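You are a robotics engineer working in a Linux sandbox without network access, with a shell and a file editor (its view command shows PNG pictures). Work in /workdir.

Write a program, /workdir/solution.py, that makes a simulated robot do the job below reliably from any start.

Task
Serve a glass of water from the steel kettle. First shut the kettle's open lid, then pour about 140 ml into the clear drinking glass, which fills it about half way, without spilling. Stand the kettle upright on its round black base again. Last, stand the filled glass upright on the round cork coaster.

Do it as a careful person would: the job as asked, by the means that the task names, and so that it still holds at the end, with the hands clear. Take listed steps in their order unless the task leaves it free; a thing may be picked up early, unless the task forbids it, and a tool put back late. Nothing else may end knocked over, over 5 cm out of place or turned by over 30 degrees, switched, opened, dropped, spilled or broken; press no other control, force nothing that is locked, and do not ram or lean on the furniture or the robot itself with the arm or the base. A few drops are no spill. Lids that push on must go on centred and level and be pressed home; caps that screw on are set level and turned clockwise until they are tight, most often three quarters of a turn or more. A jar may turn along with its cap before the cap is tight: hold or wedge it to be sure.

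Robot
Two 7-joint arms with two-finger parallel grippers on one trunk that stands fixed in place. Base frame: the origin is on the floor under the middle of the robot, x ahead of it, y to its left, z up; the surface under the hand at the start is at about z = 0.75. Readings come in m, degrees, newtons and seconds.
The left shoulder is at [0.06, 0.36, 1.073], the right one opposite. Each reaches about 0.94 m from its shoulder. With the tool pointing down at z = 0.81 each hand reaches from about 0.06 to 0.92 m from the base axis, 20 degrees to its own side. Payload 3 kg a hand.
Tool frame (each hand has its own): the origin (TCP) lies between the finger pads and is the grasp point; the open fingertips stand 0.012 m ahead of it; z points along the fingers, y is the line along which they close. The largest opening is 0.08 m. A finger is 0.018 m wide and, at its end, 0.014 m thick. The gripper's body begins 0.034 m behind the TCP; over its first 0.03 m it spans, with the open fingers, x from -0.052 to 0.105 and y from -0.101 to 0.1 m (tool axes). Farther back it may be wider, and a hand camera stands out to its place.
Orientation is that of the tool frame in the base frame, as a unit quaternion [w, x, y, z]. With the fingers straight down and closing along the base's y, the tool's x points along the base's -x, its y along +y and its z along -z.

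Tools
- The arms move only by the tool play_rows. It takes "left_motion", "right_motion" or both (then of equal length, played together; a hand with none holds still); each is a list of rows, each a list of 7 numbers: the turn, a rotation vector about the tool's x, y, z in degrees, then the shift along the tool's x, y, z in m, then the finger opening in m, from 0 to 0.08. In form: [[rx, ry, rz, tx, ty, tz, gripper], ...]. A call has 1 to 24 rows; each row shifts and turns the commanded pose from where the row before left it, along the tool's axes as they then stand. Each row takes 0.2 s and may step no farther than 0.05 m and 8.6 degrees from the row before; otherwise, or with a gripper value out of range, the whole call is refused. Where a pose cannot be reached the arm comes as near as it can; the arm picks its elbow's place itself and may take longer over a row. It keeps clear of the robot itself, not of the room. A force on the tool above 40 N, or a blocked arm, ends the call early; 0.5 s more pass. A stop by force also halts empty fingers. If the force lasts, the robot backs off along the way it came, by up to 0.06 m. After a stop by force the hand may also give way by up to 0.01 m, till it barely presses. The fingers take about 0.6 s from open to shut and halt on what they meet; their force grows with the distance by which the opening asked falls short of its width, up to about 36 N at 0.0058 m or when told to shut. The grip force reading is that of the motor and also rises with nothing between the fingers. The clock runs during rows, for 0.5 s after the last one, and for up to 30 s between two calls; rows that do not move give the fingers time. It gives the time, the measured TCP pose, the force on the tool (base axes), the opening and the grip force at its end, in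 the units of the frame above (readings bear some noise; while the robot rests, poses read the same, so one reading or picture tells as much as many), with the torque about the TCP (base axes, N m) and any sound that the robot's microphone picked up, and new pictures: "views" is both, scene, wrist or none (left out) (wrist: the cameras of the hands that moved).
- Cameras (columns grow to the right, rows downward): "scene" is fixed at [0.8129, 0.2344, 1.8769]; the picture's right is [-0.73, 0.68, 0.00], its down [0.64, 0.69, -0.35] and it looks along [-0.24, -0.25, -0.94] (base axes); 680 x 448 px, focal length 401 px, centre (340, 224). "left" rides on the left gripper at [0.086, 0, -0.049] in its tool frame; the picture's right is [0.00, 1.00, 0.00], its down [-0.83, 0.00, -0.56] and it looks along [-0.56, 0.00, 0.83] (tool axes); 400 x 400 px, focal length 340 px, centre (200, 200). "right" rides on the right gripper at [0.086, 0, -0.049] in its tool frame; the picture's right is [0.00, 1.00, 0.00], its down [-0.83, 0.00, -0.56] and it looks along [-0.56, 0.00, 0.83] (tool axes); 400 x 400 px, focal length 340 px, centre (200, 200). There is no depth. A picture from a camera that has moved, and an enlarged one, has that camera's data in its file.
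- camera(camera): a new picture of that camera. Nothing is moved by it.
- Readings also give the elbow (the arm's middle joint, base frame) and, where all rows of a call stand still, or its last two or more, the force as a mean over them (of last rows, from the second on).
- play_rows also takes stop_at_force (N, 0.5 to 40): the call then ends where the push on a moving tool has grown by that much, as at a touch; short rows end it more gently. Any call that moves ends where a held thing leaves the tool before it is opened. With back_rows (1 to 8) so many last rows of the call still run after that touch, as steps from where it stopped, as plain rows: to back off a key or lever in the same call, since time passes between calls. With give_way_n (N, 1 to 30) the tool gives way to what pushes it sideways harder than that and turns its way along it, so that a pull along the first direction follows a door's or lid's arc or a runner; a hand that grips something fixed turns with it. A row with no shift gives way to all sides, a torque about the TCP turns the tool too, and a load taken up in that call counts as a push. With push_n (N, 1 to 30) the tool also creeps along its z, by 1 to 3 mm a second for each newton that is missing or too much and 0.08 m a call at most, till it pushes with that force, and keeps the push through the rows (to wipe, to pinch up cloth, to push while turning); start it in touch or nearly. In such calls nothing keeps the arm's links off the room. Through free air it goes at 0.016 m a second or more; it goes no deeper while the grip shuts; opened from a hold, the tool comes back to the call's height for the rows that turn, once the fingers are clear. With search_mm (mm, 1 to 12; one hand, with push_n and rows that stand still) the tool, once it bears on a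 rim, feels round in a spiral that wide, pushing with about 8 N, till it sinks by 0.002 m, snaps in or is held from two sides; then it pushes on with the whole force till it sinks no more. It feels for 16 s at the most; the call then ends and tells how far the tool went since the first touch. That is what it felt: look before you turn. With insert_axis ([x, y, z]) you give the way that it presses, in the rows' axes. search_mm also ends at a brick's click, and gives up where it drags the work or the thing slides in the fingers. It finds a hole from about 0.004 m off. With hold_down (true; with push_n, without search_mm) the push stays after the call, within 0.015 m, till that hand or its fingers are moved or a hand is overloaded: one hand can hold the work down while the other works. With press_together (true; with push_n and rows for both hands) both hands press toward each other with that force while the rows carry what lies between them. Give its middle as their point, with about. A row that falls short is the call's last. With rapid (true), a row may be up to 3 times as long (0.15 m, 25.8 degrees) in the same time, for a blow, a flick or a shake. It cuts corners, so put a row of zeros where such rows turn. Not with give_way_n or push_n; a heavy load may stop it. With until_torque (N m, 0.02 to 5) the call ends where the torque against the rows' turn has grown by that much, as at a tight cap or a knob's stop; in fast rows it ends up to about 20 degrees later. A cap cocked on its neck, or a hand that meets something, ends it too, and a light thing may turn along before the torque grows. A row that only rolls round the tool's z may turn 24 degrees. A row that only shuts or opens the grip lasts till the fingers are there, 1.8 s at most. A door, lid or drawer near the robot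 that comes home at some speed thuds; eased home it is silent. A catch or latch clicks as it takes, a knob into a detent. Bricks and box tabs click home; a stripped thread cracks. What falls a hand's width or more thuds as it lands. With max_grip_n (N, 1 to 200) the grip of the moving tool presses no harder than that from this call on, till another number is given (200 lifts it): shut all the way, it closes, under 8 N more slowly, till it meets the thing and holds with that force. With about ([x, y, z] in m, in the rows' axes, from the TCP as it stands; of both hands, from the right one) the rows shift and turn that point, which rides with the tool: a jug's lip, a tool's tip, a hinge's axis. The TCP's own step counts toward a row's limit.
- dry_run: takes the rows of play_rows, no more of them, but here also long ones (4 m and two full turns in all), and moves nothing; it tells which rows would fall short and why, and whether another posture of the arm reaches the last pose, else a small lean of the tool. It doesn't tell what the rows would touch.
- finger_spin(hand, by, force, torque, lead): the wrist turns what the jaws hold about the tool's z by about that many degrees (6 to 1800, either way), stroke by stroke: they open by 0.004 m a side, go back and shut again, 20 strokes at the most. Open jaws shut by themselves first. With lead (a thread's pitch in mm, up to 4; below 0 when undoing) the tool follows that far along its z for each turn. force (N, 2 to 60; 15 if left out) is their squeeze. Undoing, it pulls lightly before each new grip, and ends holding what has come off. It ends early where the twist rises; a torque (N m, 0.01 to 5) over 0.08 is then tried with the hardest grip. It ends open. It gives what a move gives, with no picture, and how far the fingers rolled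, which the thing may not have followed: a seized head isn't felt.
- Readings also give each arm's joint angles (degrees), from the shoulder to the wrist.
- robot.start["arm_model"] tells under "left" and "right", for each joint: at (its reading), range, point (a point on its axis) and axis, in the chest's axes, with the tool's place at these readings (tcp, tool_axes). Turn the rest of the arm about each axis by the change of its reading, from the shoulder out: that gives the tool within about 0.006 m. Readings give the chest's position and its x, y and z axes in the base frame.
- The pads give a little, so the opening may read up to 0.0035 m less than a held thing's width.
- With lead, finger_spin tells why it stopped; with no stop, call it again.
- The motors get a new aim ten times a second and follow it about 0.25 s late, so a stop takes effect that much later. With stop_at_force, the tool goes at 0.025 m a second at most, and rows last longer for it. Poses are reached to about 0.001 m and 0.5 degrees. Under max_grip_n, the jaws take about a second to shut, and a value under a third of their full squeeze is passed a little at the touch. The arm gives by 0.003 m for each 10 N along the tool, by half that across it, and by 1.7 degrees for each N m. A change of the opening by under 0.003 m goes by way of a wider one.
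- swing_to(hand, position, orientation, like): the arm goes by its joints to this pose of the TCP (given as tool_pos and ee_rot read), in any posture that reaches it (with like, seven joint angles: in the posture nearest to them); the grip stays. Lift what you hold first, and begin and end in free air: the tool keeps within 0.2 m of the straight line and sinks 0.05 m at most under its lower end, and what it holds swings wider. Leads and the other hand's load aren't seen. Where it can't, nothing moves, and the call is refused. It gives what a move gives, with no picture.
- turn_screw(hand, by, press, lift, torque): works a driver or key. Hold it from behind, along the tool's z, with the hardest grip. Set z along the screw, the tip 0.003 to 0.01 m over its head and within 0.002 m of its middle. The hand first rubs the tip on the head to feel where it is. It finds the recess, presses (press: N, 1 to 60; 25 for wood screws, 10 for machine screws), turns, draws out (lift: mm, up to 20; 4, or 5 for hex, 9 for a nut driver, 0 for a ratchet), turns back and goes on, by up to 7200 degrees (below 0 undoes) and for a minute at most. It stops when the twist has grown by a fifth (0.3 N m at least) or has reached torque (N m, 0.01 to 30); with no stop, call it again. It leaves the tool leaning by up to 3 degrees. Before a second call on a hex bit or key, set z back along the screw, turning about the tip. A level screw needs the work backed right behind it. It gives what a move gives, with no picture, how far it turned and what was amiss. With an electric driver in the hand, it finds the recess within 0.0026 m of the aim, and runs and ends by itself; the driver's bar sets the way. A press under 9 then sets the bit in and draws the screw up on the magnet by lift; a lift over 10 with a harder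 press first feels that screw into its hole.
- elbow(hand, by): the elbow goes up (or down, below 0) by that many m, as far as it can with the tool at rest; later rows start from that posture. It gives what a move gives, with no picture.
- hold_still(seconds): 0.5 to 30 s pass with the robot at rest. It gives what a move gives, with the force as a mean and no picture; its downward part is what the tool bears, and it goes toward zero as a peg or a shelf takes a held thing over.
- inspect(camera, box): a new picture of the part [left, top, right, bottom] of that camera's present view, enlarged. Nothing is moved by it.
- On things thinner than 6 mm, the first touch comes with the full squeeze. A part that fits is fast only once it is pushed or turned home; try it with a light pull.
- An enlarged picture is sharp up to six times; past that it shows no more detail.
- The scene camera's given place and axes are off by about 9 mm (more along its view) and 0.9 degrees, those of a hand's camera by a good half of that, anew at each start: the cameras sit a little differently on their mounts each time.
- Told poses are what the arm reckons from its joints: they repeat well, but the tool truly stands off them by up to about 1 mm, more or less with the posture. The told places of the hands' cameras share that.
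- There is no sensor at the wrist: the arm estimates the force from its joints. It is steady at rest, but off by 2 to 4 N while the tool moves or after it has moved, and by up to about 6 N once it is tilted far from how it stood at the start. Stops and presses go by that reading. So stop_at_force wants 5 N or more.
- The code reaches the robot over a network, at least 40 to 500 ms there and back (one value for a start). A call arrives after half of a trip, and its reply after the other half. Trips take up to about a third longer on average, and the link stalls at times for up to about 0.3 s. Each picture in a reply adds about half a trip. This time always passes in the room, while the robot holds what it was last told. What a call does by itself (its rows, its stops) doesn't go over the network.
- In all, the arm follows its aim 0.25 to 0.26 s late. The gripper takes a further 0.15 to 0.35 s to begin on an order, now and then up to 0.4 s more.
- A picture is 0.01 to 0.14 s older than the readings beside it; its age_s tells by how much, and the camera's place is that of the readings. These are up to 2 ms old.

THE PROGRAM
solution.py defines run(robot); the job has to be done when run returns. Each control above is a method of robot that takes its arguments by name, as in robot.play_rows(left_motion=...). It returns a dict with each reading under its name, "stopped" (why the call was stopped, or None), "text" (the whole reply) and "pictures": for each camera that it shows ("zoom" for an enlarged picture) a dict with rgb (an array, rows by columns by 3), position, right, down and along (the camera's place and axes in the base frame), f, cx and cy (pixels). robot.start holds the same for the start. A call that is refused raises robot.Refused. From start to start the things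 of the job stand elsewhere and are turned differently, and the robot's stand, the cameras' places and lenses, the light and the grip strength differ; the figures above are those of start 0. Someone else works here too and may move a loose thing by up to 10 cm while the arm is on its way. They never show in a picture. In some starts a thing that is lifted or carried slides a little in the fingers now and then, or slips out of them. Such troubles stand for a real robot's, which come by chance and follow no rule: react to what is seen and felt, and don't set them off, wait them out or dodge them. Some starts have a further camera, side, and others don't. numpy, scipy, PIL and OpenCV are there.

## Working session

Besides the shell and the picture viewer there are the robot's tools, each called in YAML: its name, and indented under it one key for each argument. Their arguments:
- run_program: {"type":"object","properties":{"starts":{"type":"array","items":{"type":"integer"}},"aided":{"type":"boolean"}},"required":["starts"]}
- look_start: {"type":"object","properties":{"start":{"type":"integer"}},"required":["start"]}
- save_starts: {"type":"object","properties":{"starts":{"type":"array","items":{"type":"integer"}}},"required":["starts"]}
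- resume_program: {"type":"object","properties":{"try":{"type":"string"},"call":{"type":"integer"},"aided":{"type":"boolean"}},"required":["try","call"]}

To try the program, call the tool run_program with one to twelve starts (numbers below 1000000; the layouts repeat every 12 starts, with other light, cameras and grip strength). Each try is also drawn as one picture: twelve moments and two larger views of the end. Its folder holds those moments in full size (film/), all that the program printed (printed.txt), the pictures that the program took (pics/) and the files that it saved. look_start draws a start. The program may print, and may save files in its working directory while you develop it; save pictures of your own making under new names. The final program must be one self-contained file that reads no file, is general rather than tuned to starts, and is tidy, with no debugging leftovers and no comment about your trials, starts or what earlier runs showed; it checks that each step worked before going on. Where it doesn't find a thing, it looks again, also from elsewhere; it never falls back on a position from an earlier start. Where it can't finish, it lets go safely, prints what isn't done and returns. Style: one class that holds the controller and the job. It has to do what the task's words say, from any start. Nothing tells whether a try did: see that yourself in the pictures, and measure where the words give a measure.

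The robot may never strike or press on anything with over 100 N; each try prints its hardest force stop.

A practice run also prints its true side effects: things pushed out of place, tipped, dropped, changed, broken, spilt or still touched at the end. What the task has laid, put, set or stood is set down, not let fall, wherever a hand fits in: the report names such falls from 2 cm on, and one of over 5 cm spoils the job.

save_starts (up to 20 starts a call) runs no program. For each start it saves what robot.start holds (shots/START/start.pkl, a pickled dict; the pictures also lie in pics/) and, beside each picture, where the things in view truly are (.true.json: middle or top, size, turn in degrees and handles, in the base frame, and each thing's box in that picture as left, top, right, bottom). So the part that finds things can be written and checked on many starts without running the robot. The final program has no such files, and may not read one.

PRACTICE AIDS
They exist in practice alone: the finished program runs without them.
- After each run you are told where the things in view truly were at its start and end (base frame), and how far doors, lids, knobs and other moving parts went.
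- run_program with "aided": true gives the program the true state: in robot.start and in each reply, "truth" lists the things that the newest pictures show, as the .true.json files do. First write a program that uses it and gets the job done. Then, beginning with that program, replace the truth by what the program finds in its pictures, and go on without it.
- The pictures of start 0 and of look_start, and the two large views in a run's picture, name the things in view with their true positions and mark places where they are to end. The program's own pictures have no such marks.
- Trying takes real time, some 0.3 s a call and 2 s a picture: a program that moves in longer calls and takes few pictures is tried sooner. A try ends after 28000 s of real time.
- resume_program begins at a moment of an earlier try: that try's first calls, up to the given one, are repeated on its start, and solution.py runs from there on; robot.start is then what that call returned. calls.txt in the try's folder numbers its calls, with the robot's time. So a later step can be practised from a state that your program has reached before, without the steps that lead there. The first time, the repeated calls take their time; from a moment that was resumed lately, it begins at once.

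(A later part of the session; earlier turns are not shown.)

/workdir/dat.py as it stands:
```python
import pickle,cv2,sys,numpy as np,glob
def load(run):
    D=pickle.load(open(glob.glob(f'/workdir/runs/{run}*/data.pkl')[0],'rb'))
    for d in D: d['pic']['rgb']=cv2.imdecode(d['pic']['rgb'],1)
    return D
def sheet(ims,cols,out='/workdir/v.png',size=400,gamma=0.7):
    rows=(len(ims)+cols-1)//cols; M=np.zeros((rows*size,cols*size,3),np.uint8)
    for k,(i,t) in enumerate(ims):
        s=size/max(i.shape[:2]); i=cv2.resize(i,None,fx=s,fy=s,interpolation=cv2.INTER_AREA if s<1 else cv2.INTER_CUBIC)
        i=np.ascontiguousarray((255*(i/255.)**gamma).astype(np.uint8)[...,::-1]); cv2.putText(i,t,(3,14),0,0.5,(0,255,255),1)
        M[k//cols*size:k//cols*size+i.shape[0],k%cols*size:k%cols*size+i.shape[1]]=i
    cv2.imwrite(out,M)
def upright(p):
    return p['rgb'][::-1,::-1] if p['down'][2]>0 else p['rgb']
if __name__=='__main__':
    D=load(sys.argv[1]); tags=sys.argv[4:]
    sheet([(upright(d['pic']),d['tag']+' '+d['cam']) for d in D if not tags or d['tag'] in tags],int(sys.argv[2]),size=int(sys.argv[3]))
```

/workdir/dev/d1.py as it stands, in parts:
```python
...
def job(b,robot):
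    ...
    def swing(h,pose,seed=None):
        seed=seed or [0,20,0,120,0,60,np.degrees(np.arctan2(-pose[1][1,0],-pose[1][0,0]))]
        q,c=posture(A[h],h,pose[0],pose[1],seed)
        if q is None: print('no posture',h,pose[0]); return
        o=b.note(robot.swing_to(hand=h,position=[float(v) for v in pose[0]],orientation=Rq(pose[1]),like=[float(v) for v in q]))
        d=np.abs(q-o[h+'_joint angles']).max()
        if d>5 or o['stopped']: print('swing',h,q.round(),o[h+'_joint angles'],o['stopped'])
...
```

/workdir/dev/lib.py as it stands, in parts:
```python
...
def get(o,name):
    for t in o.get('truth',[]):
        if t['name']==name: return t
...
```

View /workdir/v.png

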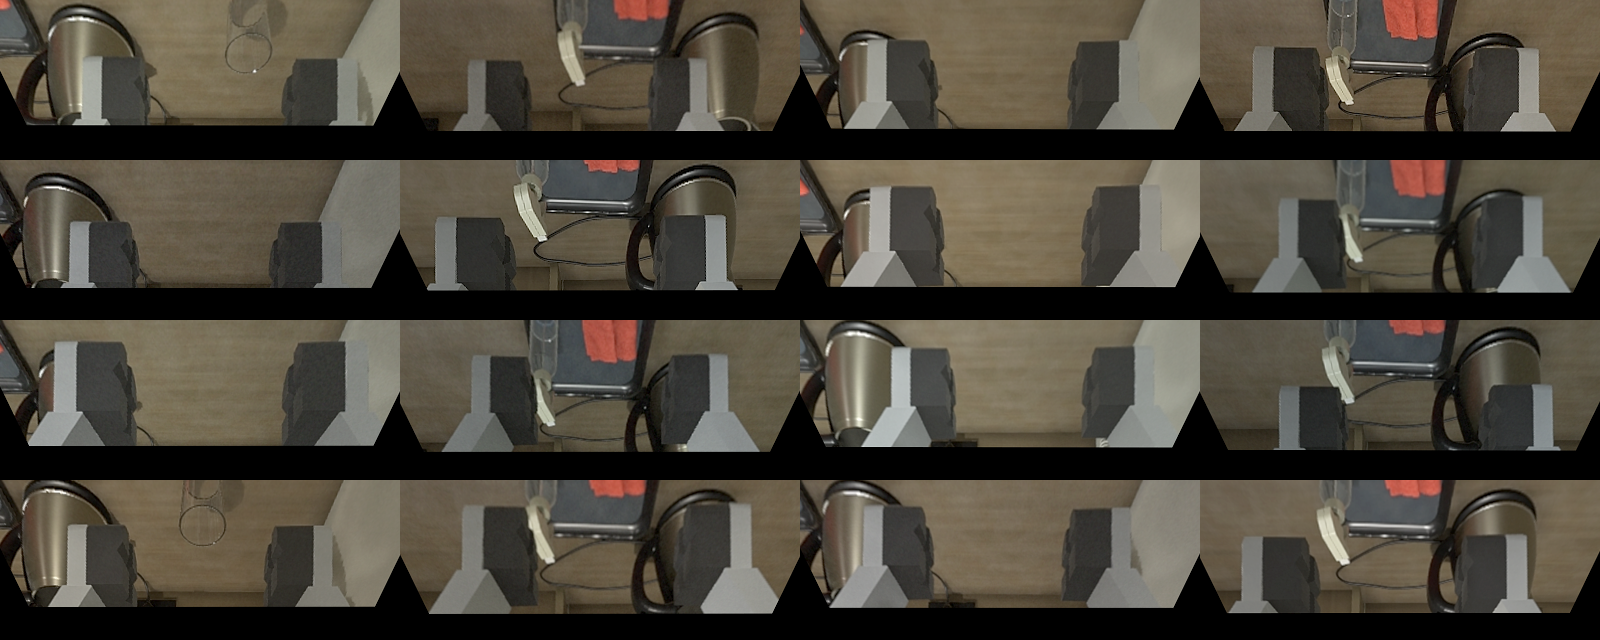

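```bash
cd /workdir; mkdir -p src; cat > src/10_geometry.py <<'E'
import cv2
import numpy as np
from scipy.optimize import minimize
from scipy.spatial.transform import Rotation

X, Y, Z = np.eye(3)
DESK = 0.75


# ---------------------------------------------------------------- geometry

def unit(v):
    v = np.asarray(v, float)
    return v / (np.linalg.norm(v, axis=-1, keepdims=True) + 1e-12)


def turn(axis, degrees):
    return Rotation.from_rotvec(unit(axis) * np.radians(degrees)).as_matrix()


def matrix_of(quaternion):
    return Rotation.from_quat(np.roll(quaternion, -1)).as_matrix()


def angle_between(a, b):
    return np.degrees(Rotation.from_matrix(a.T @ b).magnitude())


def bearing(v):
    return np.degrees(np.arctan2(v[1], v[0]))


def toward(heading):
    return turn(Z, heading) @ X


def on_desk(p):
    return np.array([p[0], p[1], DESK])


def apart(a, b):
    """Horizontal distance."""
    return np.hypot(a[0] - b[0], a[1] - b[1])


def pointing(heading, pitch=0.0):
    """Tool axes with the fingers raised from straight down toward a heading."""
    return turn(Z, heading) @ turn(Y, -pitch) @ np.diag([-1.0, 1.0, -1.0])


def ring(radius, height, count=48):
    """Points and tangents of a level circle about the z axis."""
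    a = (np.arange(count) + 0.5) * 2 * np.pi / count
    out = np.stack([np.cos(a), np.sin(a), 0 * a], 1)
    return radius * out + height * Z, np.cross(Z, out)


def grid(*axes):
    return np.stack(np.meshgrid(*axes, indexing="ij"), -1).reshape(-1, len(axes))


def span(half, step):
    return np.arange(-half, half + step / 2, step)


def climb(score, start, scale):
    """Local maximum of score near start; scale is the first step of each value."""
    start, scale = np.asarray(start, float), np.asarray(scale, float)
    n = len(start)
    found = minimize(lambda u: -score(start + u * scale), np.zeros(n), method="Nelder-Mead",
                     options={"initial_simplex": np.vstack([np.zeros(n), np.eye(n)]), "xatol": 0.03, "fatol": 1e-3})
    return start + found.x * scale, -found.fun


E
cat > src/20_vision.py <<'E'
# ---------------------------------------------------------------- pictures

def make_view(picture, tool=None, mount=None):
    """A picture in log colours with its camera; mount corrects the camera's seat on the hand."""
    position = np.array(picture["position"], float)
    axes = np.array([picture["right"], picture["down"], picture["along"]], float).T
    if mount is not None:
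        (p, R), (shift, twist) = tool, mount
        position = position + R @ shift
        axes = R @ twist @ R.T @ axes
    return {"log": np.log(picture["rgb"].astype(np.float32) + 8), "position": position, "axes": axes,
            "f": picture["f"], "centre": np.array([picture["cx"], picture["cy"]], float), "blurs": {}}


def project(view, points):
    d = (points - view["position"]) @ view["axes"]
    return view["centre"] + view["f"] * d[..., :2] / np.maximum(d[..., 2:], 1e-4)


def in_picture(view, uv, margin=2):
    height, width = view["log"].shape[:2]
    return (uv.min(-1) > margin) & (uv[..., 0] < width - margin) & (uv[..., 1] < height - margin)


def colours(view, uv, blur):
    """Log colours at pixel positions, smoothed by blur pixels."""
    if blur not in view["blurs"]:
        view["blurs"][blur] = cv2.GaussianBlur(view["log"], (0, 0), blur)
    flat = np.clip(uv.reshape(-1, 2) - 0.5, -9, 9999).astype(np.float32)
    padded = np.resize(flat, (len(flat) // 256 + 1, 256, 2))
    got = cv2.remap(view["blurs"][blur], padded, None, cv2.INTER_LINEAR, borderMode=cv2.BORDER_REPLICATE)
    return got.reshape(-1, 3)[:len(flat)].reshape(uv.shape[:-1] + (3,))


def across(view, points, tangents):
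    """Pixel positions of curve points and the unit normals of the curve in the picture."""
    uv = project(view, points)
    along = unit(project(view, points + 1e-4 * tangents) - uv)
    return uv, along[..., ::-1] * [1, -1]


def edge_strength(view, points, tangents, blur, scale=0.15):
    """0..1 for each curve point: how clearly the colour steps across the curve."""
    uv, normal = across(view, points, tangents)
    reach = (0.5 + blur) * normal
    step = np.sqrt(((colours(view, uv + reach, blur) - colours(view, uv - reach, blur)) ** 2).mean(-1))
    return step / (step + scale) * in_picture(view, uv)


def finger_fit(view_list, tool, openings):
    """Correction (shift, twist) of a hand camera, from its pictures of the fingers at known openings."""
    p, R = tool
    tip, side = FINGER_TIP
    rise, run = np.linspace(tip - 0.009, tip - 0.0015, 8), np.linspace(0.002, 0.013, 8)
    middle = np.array([side, 0, tip - 0.004])
    camera = R.T @ (view_list[0]["position"] - p)
    sight = unit(middle - camera)
    basis = np.array([Y, np.cross(sight, Y), sight])

    def score(values, blur):
        values = np.atleast_2d(values)
        twists = Rotation.from_rotvec(values[:, 3:] * sight).as_matrix()

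        def place(points):
            return p + (middle + (points - middle) @ twists.transpose(0, 2, 1) + (values[:, :3] @ basis)[:, None]) @ R.T

        total = 0
        for view, opening in zip(view_list, openings):
            for sign in (-1, 1):
                def line(offset, height):
                    offset, height = np.broadcast_arrays(offset, height)
                    return place(np.stack([side + 0 * offset, sign * (opening / 2 + offset), height], 1))

                gap = 0.0003 * (0.5 + blur)
                light, dark = (colours(view, project(view, line(PAD_THICKNESS + g, rise)), blur).mean(-1)
                               for g in (gap, -gap))
                step = light - dark
                total = total + 2 * (step / (abs(step) + 0.4)).mean(-1)
                total = total + 1.5 * edge_strength(view, line(run, tip), R @ Y, blur, 0.25).mean(-1)
                total = total + 0.5 * edge_strength(view, line(FINGER_THICKNESS, rise), R @ Z, blur, 0.25).mean(-1)
        return total / (8 * len(view_list))

    trials = grid(span(0.011, 0.0007), span(0.011, 0.0007), span(0.012, 0.002), [0.0])
    best = trials[np.argmax(score(trials, 2.0))]
    for blur in (2.0, 0.8):
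        best, quality = climb(lambda v: score(v, blur)[0], best, [0.0004, 0.0004, 0.001, 0.008])
    twist = Rotation.from_rotvec(-best[3] * sight).as_matrix()
    return (middle + twist @ (camera - middle - best[:3] @ basis) - camera, twist), quality


E
cat > src/15_shapes.py <<'E'
# ---------------------------------------------------------------- shapes

FINGER_TIP = (0.0093, 0.009)        # z and x of the fingertip's edge that faces the hand camera
PAD_THICKNESS, FINGER_THICKNESS = 0.0095, 0.014


E
cat > pv.py <<'E'
import glob,pickle,sys,time
import numpy as np,cv2
for f in sorted(glob.glob('/workdir/src/[12]*.py')): exec(compile(open(f).read(),f,'exec'))
import dat
from dat import sheet
np.set_printoptions(precision=4,suppress=True,linewidth=200)
RUNS=[f.split('/')[-1] for f in sorted(glob.glob('/workdir/runs/01[235]_*'))]
_C={}
def data(r):
    if r not in _C: _C[r]=dat.load(r)
    return _C[r]
def pick(r,tag,cam=None): return [d for d in data(r) if d['tag']==tag and (cam is None or d['cam']==cam)]
def toolof(r,d):
    "tool pose from the told camera pose"
    h=d['cam'] if d['cam']!='zoom' else 'left'
    s=pick(r,'start',h)[0]; p0=np.array(s['read'][h+'_tool_pos']); R0=matrix_of(s['read'][h+'_ee_rot'])
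    A=lambda p:np.array([p['right'],p['down'],p['along']]).T
    R=A(d['pic'])@A(s['pic']).T@R0
    return d['pic']['position']-R@R0.T@(s['pic']['position']-p0),R
try: MOUNT=pickle.load(open('/workdir/mount.pkl','rb'))
except Exception: MOUNT={}
def calib(r,h):
    ds=[pick(r,t,h)[0] for t in('fing0','fing0.04')]
    ws=[d['read'].get(h+'_grip_width',w) for d,w in zip(ds,(0,0.04))]
    return finger_fit([make_view(d['pic']) for d in ds],toolof(r,ds[0]),ws)
def V(r,d): return make_view(d['pic'],toolof(r,d),MOUNT[r,d['cam'] if d['cam']!='zoom' else 'left'])
def tr(r,d,name):
    D=data(r); i=[k for k,x in enumerate(D) if x is d][0]
    for x in D[i::-1]+D[i:]:
        for t in x['truth'] or []:
            if t['name']==name: return t
def draw(d,view,pts,k=1,col=(0,255,0)):
    im=cv2.resize(d['pic']['rgb'],None,fx=k,fy=k,interpolation=cv2.INTER_CUBIC)
    for u,v in project(view,pts.reshape(-1,3))*k:
        if abs(u)<5000 and abs(v)<5000: cv2.circle(im,(int(u),int(v)),1,col,-1)
    return im[::-1,::-1] if d['pic']['down'][2]>0 else im
E
cat > t_cal.py <<'E'
from pv import *
M={}; S=[]
for r in RUNS:
    for h in('left','right'):
        t=time.time(); m,q=calib(r,h); M[r,h]=m; S.append(m[0])
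        print(r,h,(m[0]*1000).round(1),'%.2f deg q %.2f %.1fs'%(np.degrees(Rotation.from_matrix(m[1]).magnitude()),q,time.time()-t))
print(np.mean(S,0)*1000,np.std(S,0)*1000); pickle.dump(M,open('mount.pkl','wb'))
E
python t_cal.py
```

```text
012_start11 left [ 5.4 -0.7 -3.9] 0.39 deg q 0.45 0.8s
012_start11 right [-0.5  0.3  0.2] 0.10 deg q 0.47 0.6s
013_start1 left [-1.8 -1.5 -2.1] 0.60 deg q 0.43 0.8s
013_start1 right [-1.3 -4.7  3.8] 0.09 deg q 0.46 0.5s
013_start2 left [ 6.5  1.3 -5.5] 0.22 deg q 0.44 0.8s
013_start2 right [ 2.5  4.5 -1.4] 0.12 deg q 0.43 0.6s
013_start3 left [-4.9  1.6  6. ] 0.60 deg q 0.44 0.7s
013_start3 right [-1.1  0.  -3.1] 0.05 deg q 0.46 0.5s
015_start12 left [ 0.1 -4.9  3.9] 0.28 deg q 0.42 0.6s
015_start12 right [12.8  3.6 -4.8] 0.52 deg q 0.46 0.5s
015_start13 left [ 0.9 -0.3 -1.7] 0.09 deg q 0.44 0.6s
015_start13 right [-2.9  0.9  3.6] 0.44 deg q 0.48 0.5s
015_start16 left [ 1.2 -1.2  3.8] 0.20 deg q 0.43 0.6s
015_start16 right [-4.7  4.8  6.9] 0.23 deg q 0.49 0.6s
015_start17 left [-4.1 -3.4 -0.8] 0.22 deg q 0.43 0.6s
015_start17 right [ 4.2 -3.5 -4.2] 0.46 deg q 0.45 0.5s
015_start18 left [-9.6 -2.4  2.3] 0.02 deg q 0.43 0.6s
015_start18 right [ 6.  -0.3 -6.9] 0.17 deg q 0.49 0.5s
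015_start19 left [ 3.7 -5.5 -7.3] 0.35 deg q 0.44 0.6s
015_start19 right [ 0.3 -3.8  5.4] 0.32 deg q 0.46 0.5s
015_start20 left [ 2.2  0.2 -1.5] 0.33 deg q 0.44 0.6s
015_start20 right [-3.8 -1.2 -2. ] 0.80 deg q 0.45 0.6s
015_start22 left [ 2.7  0.7 -6.3] 0.78 deg q 0.39 0.6s
015_start22 right [-2.4  3.5  5. ] 0.17 deg q 0.44 0.5s
[ 0.4717 -0.4883 -0.4401] [4.6    2.8421 4.3062]
```

```bash
cd /workdir && ls -la . src dev runs
```

```text
.:
total 9168
drwxr-xr-x  8 agent agent    4096 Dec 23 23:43 .
drwxr-xr-x 22 root  root     4096 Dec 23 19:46 ..
-rw-r--r--  1 agent agent    1351 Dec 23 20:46 chk1.py
-rw-r--r--  1 agent agent    1569 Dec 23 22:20 chk2.py
-rw-r--r--  1 agent agent    1440 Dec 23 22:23 chk3.py
-rw-r--r--  1 agent agent    1022 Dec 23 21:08 dat.py
drwxr-xr-x  2 agent agent    4096 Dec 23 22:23 dev
-rw-r--r--  1 agent agent 2418678 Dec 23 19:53 m_left.png
-rw-r--r--  1 agent agent 2577983 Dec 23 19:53 m_scene_a.png
-rw-r--r--  1 agent agent 2496897 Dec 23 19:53 m_scene_b.png
-rw-r--r--  1 agent agent     578 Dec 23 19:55 mm.py
-rw-r--r--  1 agent agent     765 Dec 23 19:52 mont.py
-rw-r--r--  1 agent agent    4267 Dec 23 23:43 mount.pkl
-rw-r--r--  1 agent agent     559 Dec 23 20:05 off.py
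drwxr-xr-x  2 agent agent    4096 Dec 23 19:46 pics
-rw-r--r--  1 agent agent    1756 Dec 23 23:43 pv.py
-rw-r--r--  1 agent agent    1244 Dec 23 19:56 rect.py
drwxr-xr-x 29 agent agent    4096 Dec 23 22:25 runs
drwxr-xr-x 22 agent agent    4096 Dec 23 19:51 shots
-rw-r--r--  1 agent agent   14401 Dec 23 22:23 solution.py
drwxr-xr-x  2 agent agent    4096 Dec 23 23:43 src
drwxr-xr-x  3 agent agent    4096 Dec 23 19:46 start0
-rw-r--r--  1 agent agent     351 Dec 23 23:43 t_cal.py
-rw-r--r--  1 agent agent     948 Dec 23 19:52 tab.py
-rw-r--r--  1 agent agent 1182560 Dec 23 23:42 v.png
-rw-r--r--  1 agent agent  591503 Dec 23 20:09 v2.png

dev:
total 80
drwxr-xr-x 2 agent agent 4096 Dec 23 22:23 .
drwxr-xr-x 8 agent agent 4096 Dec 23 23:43 ..
-rw-r--r-- 1 agent agent 8523 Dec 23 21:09 a1.py
-rw-r--r-- 1 agent agent 2530 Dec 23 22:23 d1.py
-rw-r--r-- 1 agent agent 1136 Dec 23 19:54 e1.py
-rw-r--r-- 1 agent agent  586 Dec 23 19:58 e2.py
-rw-r--r-- 1 agent agent 1657 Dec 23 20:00 e3.py
-rw-r--r-- 1 agent agent 1068 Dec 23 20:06 e4.py
-rw-r--r-- 1 agent agent 1584 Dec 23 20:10 e5.py
-rw-r--r-- 1 agent agent 1439 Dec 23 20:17 e6.py
-rw-r--r-- 1 agent agent 1037 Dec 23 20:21 e7.py
-rw-r--r-- 1 agent agent  927 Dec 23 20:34 e8.py
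-rw-r--r-- 1 agent agent  425 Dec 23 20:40 e9.py
-rw-r--r-- 1 agent agent 3067 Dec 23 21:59 g1.py
-rw-r--r-- 1 agent agent 1408 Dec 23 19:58 kin.py
-rw-r--r-- 1 agent agent 5715 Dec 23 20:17 lib.py
-rw-r--r-- 1 agent agent 1180 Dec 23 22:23 plan.py

runs:
total 116
drwxr-xr-x 29 agent agent 4096 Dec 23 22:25 .
drwxr-xr-x  8 agent agent 4096 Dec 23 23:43 ..
drwxr-xr-x  3 agent agent 4096 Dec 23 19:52 002_start1
drwxr-xr-x  4 agent agent 4096 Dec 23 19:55 003_start0
drwxr-xr-x  4 agent agent 4096 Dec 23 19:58 004_start3
drwxr-xr-x  4 agent agent 4096 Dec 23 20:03 005_start3
drwxr-xr-x  4 agent agent 4096 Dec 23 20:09 006_start3
drwxr-xr-x  4 agent agent 4096 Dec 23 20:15 007_start9
drwxr-xr-x  4 agent agent 4096 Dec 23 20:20 008_start9
drwxr-xr-x  4 agent agent 4096 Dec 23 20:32 009_start9
drwxr-xr-x  4 agent agent 4096 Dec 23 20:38 010_start9
drwxr-xr-x  4 agent agent 4096 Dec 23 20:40 011_start5
drwxr-xr-x  4 agent agent 4096 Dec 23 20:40 011_start8
drwxr-xr-x  4 agent agent 4096 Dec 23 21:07 012_start11
drwxr-xr-x  4 agent agent 4096 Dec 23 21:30 013_start1
drwxr-xr-x  4 agent agent 4096 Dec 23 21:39 013_start2
drwxr-xr-x  4 agent agent 4096 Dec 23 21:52 013_start3
drwxr-xr-x  4 agent agent 4096 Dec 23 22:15 014_start0
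drwxr-xr-x  4 agent agent 4096 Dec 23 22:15 014_start2
drwxr-xr-x  4 agent agent 4096 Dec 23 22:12 014_start3
drwxr-xr-x  4 agent agent 4096 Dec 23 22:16 014_start4
drwxr-xr-x  4 agent agent 4096 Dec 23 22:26 015_start12
drwxr-xr-x  4 agent agent 4096 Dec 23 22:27 015_start13
drwxr-xr-x  4 agent agent 4096 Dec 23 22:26 015_start16
drwxr-xr-x  4 agent agent 4096 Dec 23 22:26 015_start17
drwxr-xr-x  4 agent agent 4096 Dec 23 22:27 015_start18
drwxr-xr-x  4 agent agent 4096 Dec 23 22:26 015_start19
drwxr-xr-x  4 agent agent 4096 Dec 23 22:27 015_start20
drwxr-xr-x  4 agent agent 4096 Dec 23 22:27 015_start22

src:
total 24
drwxr-xr-x 2 agent agent 4096 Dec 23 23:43 .
drwxr-xr-x 8 agent agent 4096 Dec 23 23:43 ..
-rw-r--r-- 1 agent agent 1997 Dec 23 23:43 10_geometry.py
-rw-r--r-- 1 agent agent  222 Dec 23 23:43 15_shapes.py
-rw-r--r-- 1 agent agent 4302 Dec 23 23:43 20_vision.py
```

```bash
cd /workdir && cat src/10_geometry.py src/15_shapes.py src/20_vision.py pv.py t_cal.py
```

```text
import cv2
import numpy as np
from scipy.optimize import minimize
from scipy.spatial.transform import Rotation

X, Y, Z = np.eye(3)
DESK = 0.75


# ---------------------------------------------------------------- geometry

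def unit(v):
    v = np.asarray(v, float)
    return v / (np.linalg.norm(v, axis=-1, keepdims=True) + 1e-12)


def turn(axis, degrees):
    return Rotation.from_rotvec(unit(axis) * np.radians(degrees)).as_matrix()


def matrix_of(quaternion):
    return Rotation.from_quat(np.roll(quaternion, -1)).as_matrix()


def angle_between(a, b):
    return np.degrees(Rotation.from_matrix(a.T @ b).magnitude())


def bearing(v):
    return np.degrees(np.arctan2(v[1], v[0]))


def toward(heading):
    return turn(Z, heading) @ X


def on_desk(p):
    return np.array([p[0], p[1], DESK])


def apart(a, b):
    """Horizontal distance."""
    return np.hypot(a[0] - b[0], a[1] - b[1])


def pointing(heading, pitch=0.0):
    """Tool axes with the fingers raised from straight down toward a heading."""
    return turn(Z, heading) @ turn(Y, -pitch) @ np.diag([-1.0, 1.0, -1.0])


def ring(radius, height, count=48):
    """Points and tangents of a level circle about the z axis."""
    a = (np.arange(count) + 0.5) * 2 * np.pi / count
    out = np.stack([np.cos(a), np.sin(a), 0 * a], 1)
    return radius * out + height * Z, np.cross(Z, out)


def grid(*axes):
    return np.stack(np.meshgrid(*axes, indexing="ij"), -1).reshape(-1, len(axes))


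def span(half, step):
    return np.arange(-half, half + step / 2, step)


def climb(score, start, scale):
    """Local maximum of score near start; scale is the first step of each value."""
    start, scale = np.asarray(start, float), np.asarray(scale, float)
    n = len(start)
    found = minimize(lambda u: -score(start + u * scale), np.zeros(n), method="Nelder-Mead",
                     options={"initial_simplex": np.vstack([np.zeros(n), np.eye(n)]), "xatol": 0.03, "fatol": 1e-3})
    return start + found.x * scale, -found.fun


# ---------------------------------------------------------------- shapes

FINGER_TIP = (0.0093, 0.009)        # z and x of the fingertip's edge that faces the hand camera
PAD_THICKNESS, FINGER_THICKNESS = 0.0095, 0.014


# ---------------------------------------------------------------- pictures

def make_view(picture, tool=None, mount=None):
    """A picture in log colours with its camera; mount corrects the camera's seat on the hand."""
    position = np.array(picture["position"], float)
    axes = np.array([picture["right"], picture["down"], picture["along"]], float).T
    if mount is not None:
        (p, R), (shift, twist) = tool, mount
        position = position + R @ shift
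        axes = R @ twist @ R.T @ axes
    return {"log": np.log(picture["rgb"].astype(np.float32) + 8), "position": position, "axes": axes,
            "f": picture["f"], "centre": np.array([picture["cx"], picture["cy"]], float), "blurs": {}}


def project(view, points):
    d = (points - view["position"]) @ view["axes"]
    return view["centre"] + view["f"] * d[..., :2] / np.maximum(d[..., 2:], 1e-4)


def in_picture(view, uv, margin=2):
    height, width = view["log"].shape[:2]
    return (uv.min(-1) > margin) & (uv[..., 0] < width - margin) & (uv[..., 1] < height - margin)


def colours(view, uv, blur):
    """Log colours at pixel positions, smoothed by blur pixels."""
    if blur not in view["blurs"]:
        view["blurs"][blur] = cv2.GaussianBlur(view["log"], (0, 0), blur)
    flat = np.clip(uv.reshape(-1, 2) - 0.5, -9, 9999).astype(np.float32)
    padded = np.resize(flat, (len(flat) // 256 + 1, 256, 2))
    got = cv2.remap(view["blurs"][blur], padded, None, cv2.INTER_LINEAR, borderMode=cv2.BORDER_REPLICATE)
    return got.reshape(-1, 3)[:len(flat)].reshape(uv.shape[:-1] + (3,))


def across(view, points, tangents):
    """Pixel positions of curve points and the unit normals of the curve in the picture."""
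    uv = project(view, points)
    along = unit(project(view, points + 1e-4 * tangents) - uv)
    return uv, along[..., ::-1] * [1, -1]


def edge_strength(view, points, tangents, blur, scale=0.15):
    """0..1 for each curve point: how clearly the colour steps across the curve."""
    uv, normal = across(view, points, tangents)
    reach = (0.5 + blur) * normal
    step = np.sqrt(((colours(view, uv + reach, blur) - colours(view, uv - reach, blur)) ** 2).mean(-1))
    return step / (step + scale) * in_picture(view, uv)


def finger_fit(view_list, tool, openings):
    """Correction (shift, twist) of a hand camera, from its pictures of the fingers at known openings."""
    p, R = tool
    tip, side = FINGER_TIP
    rise, run = np.linspace(tip - 0.009, tip - 0.0015, 8), np.linspace(0.002, 0.013, 8)
    middle = np.array([side, 0, tip - 0.004])
    camera = R.T @ (view_list[0]["position"] - p)
    sight = unit(middle - camera)
    basis = np.array([Y, np.cross(sight, Y), sight])

    def score(values, blur):
        values = np.atleast_2d(values)
        twists = Rotation.from_rotvec(values[:, 3:] * sight).as_matrix()

        def place(points):
            return p + (middle + (points - middle) @ twists.transpose(0, 2, 1) + (values[:, :3] @ basis)[:, None]) @ R.T

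        total = 0
        for view, opening in zip(view_list, openings):
            for sign in (-1, 1):
                def line(offset, height):
                    offset, height = np.broadcast_arrays(offset, height)
                    return place(np.stack([side + 0 * offset, sign * (opening / 2 + offset), height], 1))

                gap = 0.0003 * (0.5 + blur)
                light, dark = (colours(view, project(view, line(PAD_THICKNESS + g, rise)), blur).mean(-1)
                               for g in (gap, -gap))
                step = light - dark
                total = total + 2 * (step / (abs(step) + 0.4)).mean(-1)
                total = total + 1.5 * edge_strength(view, line(run, tip), R @ Y, blur, 0.25).mean(-1)
                total = total + 0.5 * edge_strength(view, line(FINGER_THICKNESS, rise), R @ Z, blur, 0.25).mean(-1)
        return total / (8 * len(view_list))

    trials = grid(span(0.011, 0.0007), span(0.011, 0.0007), span(0.012, 0.002), [0.0])
    best = trials[np.argmax(score(trials, 2.0))]
    for blur in (2.0, 0.8):
        best, quality = climb(lambda v: score(v, blur)[0], best, [0.0004, 0.0004, 0.001, 0.008])
    twist = Rotation.from_rotvec(-best[3] * sight).as_matrix()
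    return (middle + twist @ (camera - middle - best[:3] @ basis) - camera, twist), quality


import glob,pickle,sys,time
import numpy as np,cv2
for f in sorted(glob.glob('/workdir/src/[12]*.py')): exec(compile(open(f).read(),f,'exec'))
import dat
from dat import sheet
np.set_printoptions(precision=4,suppress=True,linewidth=200)
RUNS=[f.split('/')[-1] for f in sorted(glob.glob('/workdir/runs/01[235]_*'))]
_C={}
def data(r):
    if r not in _C: _C[r]=dat.load(r)
    return _C[r]
def pick(r,tag,cam=None): return [d for d in data(r) if d['tag']==tag and (cam is None or d['cam']==cam)]
def toolof(r,d):
    "tool pose from the told camera pose"
    h=d['cam'] if d['cam']!='zoom' else 'left'
    s=pick(r,'start',h)[0]; p0=np.array(s['read'][h+'_tool_pos']); R0=matrix_of(s['read'][h+'_ee_rot'])
    A=lambda p:np.array([p['right'],p['down'],p['along']]).T
    R=A(d['pic'])@A(s['pic']).T@R0
    return d['pic']['position']-R@R0.T@(s['pic']['position']-p0),R
try: MOUNT=pickle.load(open('/workdir/mount.pkl','rb'))
except Exception: MOUNT={}
def calib(r,h):
    ds=[pick(r,t,h)[0] for t in('fing0','fing0.04')]
    ws=[d['read'].get(h+'_grip_width',w) for d,w in zip(ds,(0,0.04))]
    return finger_fit([make_view(d['pic']) for d in ds],toolof(r,ds[0]),ws)
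def V(r,d): return make_view(d['pic'],toolof(r,d),MOUNT[r,d['cam'] if d['cam']!='zoom' else 'left'])
def tr(r,d,name):
    D=data(r); i=[k for k,x in enumerate(D) if x is d][0]
    for x in D[i::-1]+D[i:]:
        for t in x['truth'] or []:
            if t['name']==name: return t
def draw(d,view,pts,k=1,col=(0,255,0)):
    im=cv2.resize(d['pic']['rgb'],None,fx=k,fy=k,interpolation=cv2.INTER_CUBIC)
    for u,v in project(view,pts.reshape(-1,3))*k:
        if abs(u)<5000 and abs(v)<5000: cv2.circle(im,(int(u),int(v)),1,col,-1)
    return im[::-1,::-1] if d['pic']['down'][2]>0 else im
from pv import *
M={}; S=[]
for r in RUNS:
    for h in('left','right'):
        t=time.time(); m,q=calib(r,h); M[r,h]=m; S.append(m[0])
        print(r,h,(m[0]*1000).round(1),'%.2f deg q %.2f %.1fs'%(np.degrees(Rotation.from_matrix(m[1]).magnitude()),q,time.time()-t))
print(np.mean(S,0)*1000,np.std(S,0)*1000); pickle.dump(M,open('mount.pkl','wb'))
```

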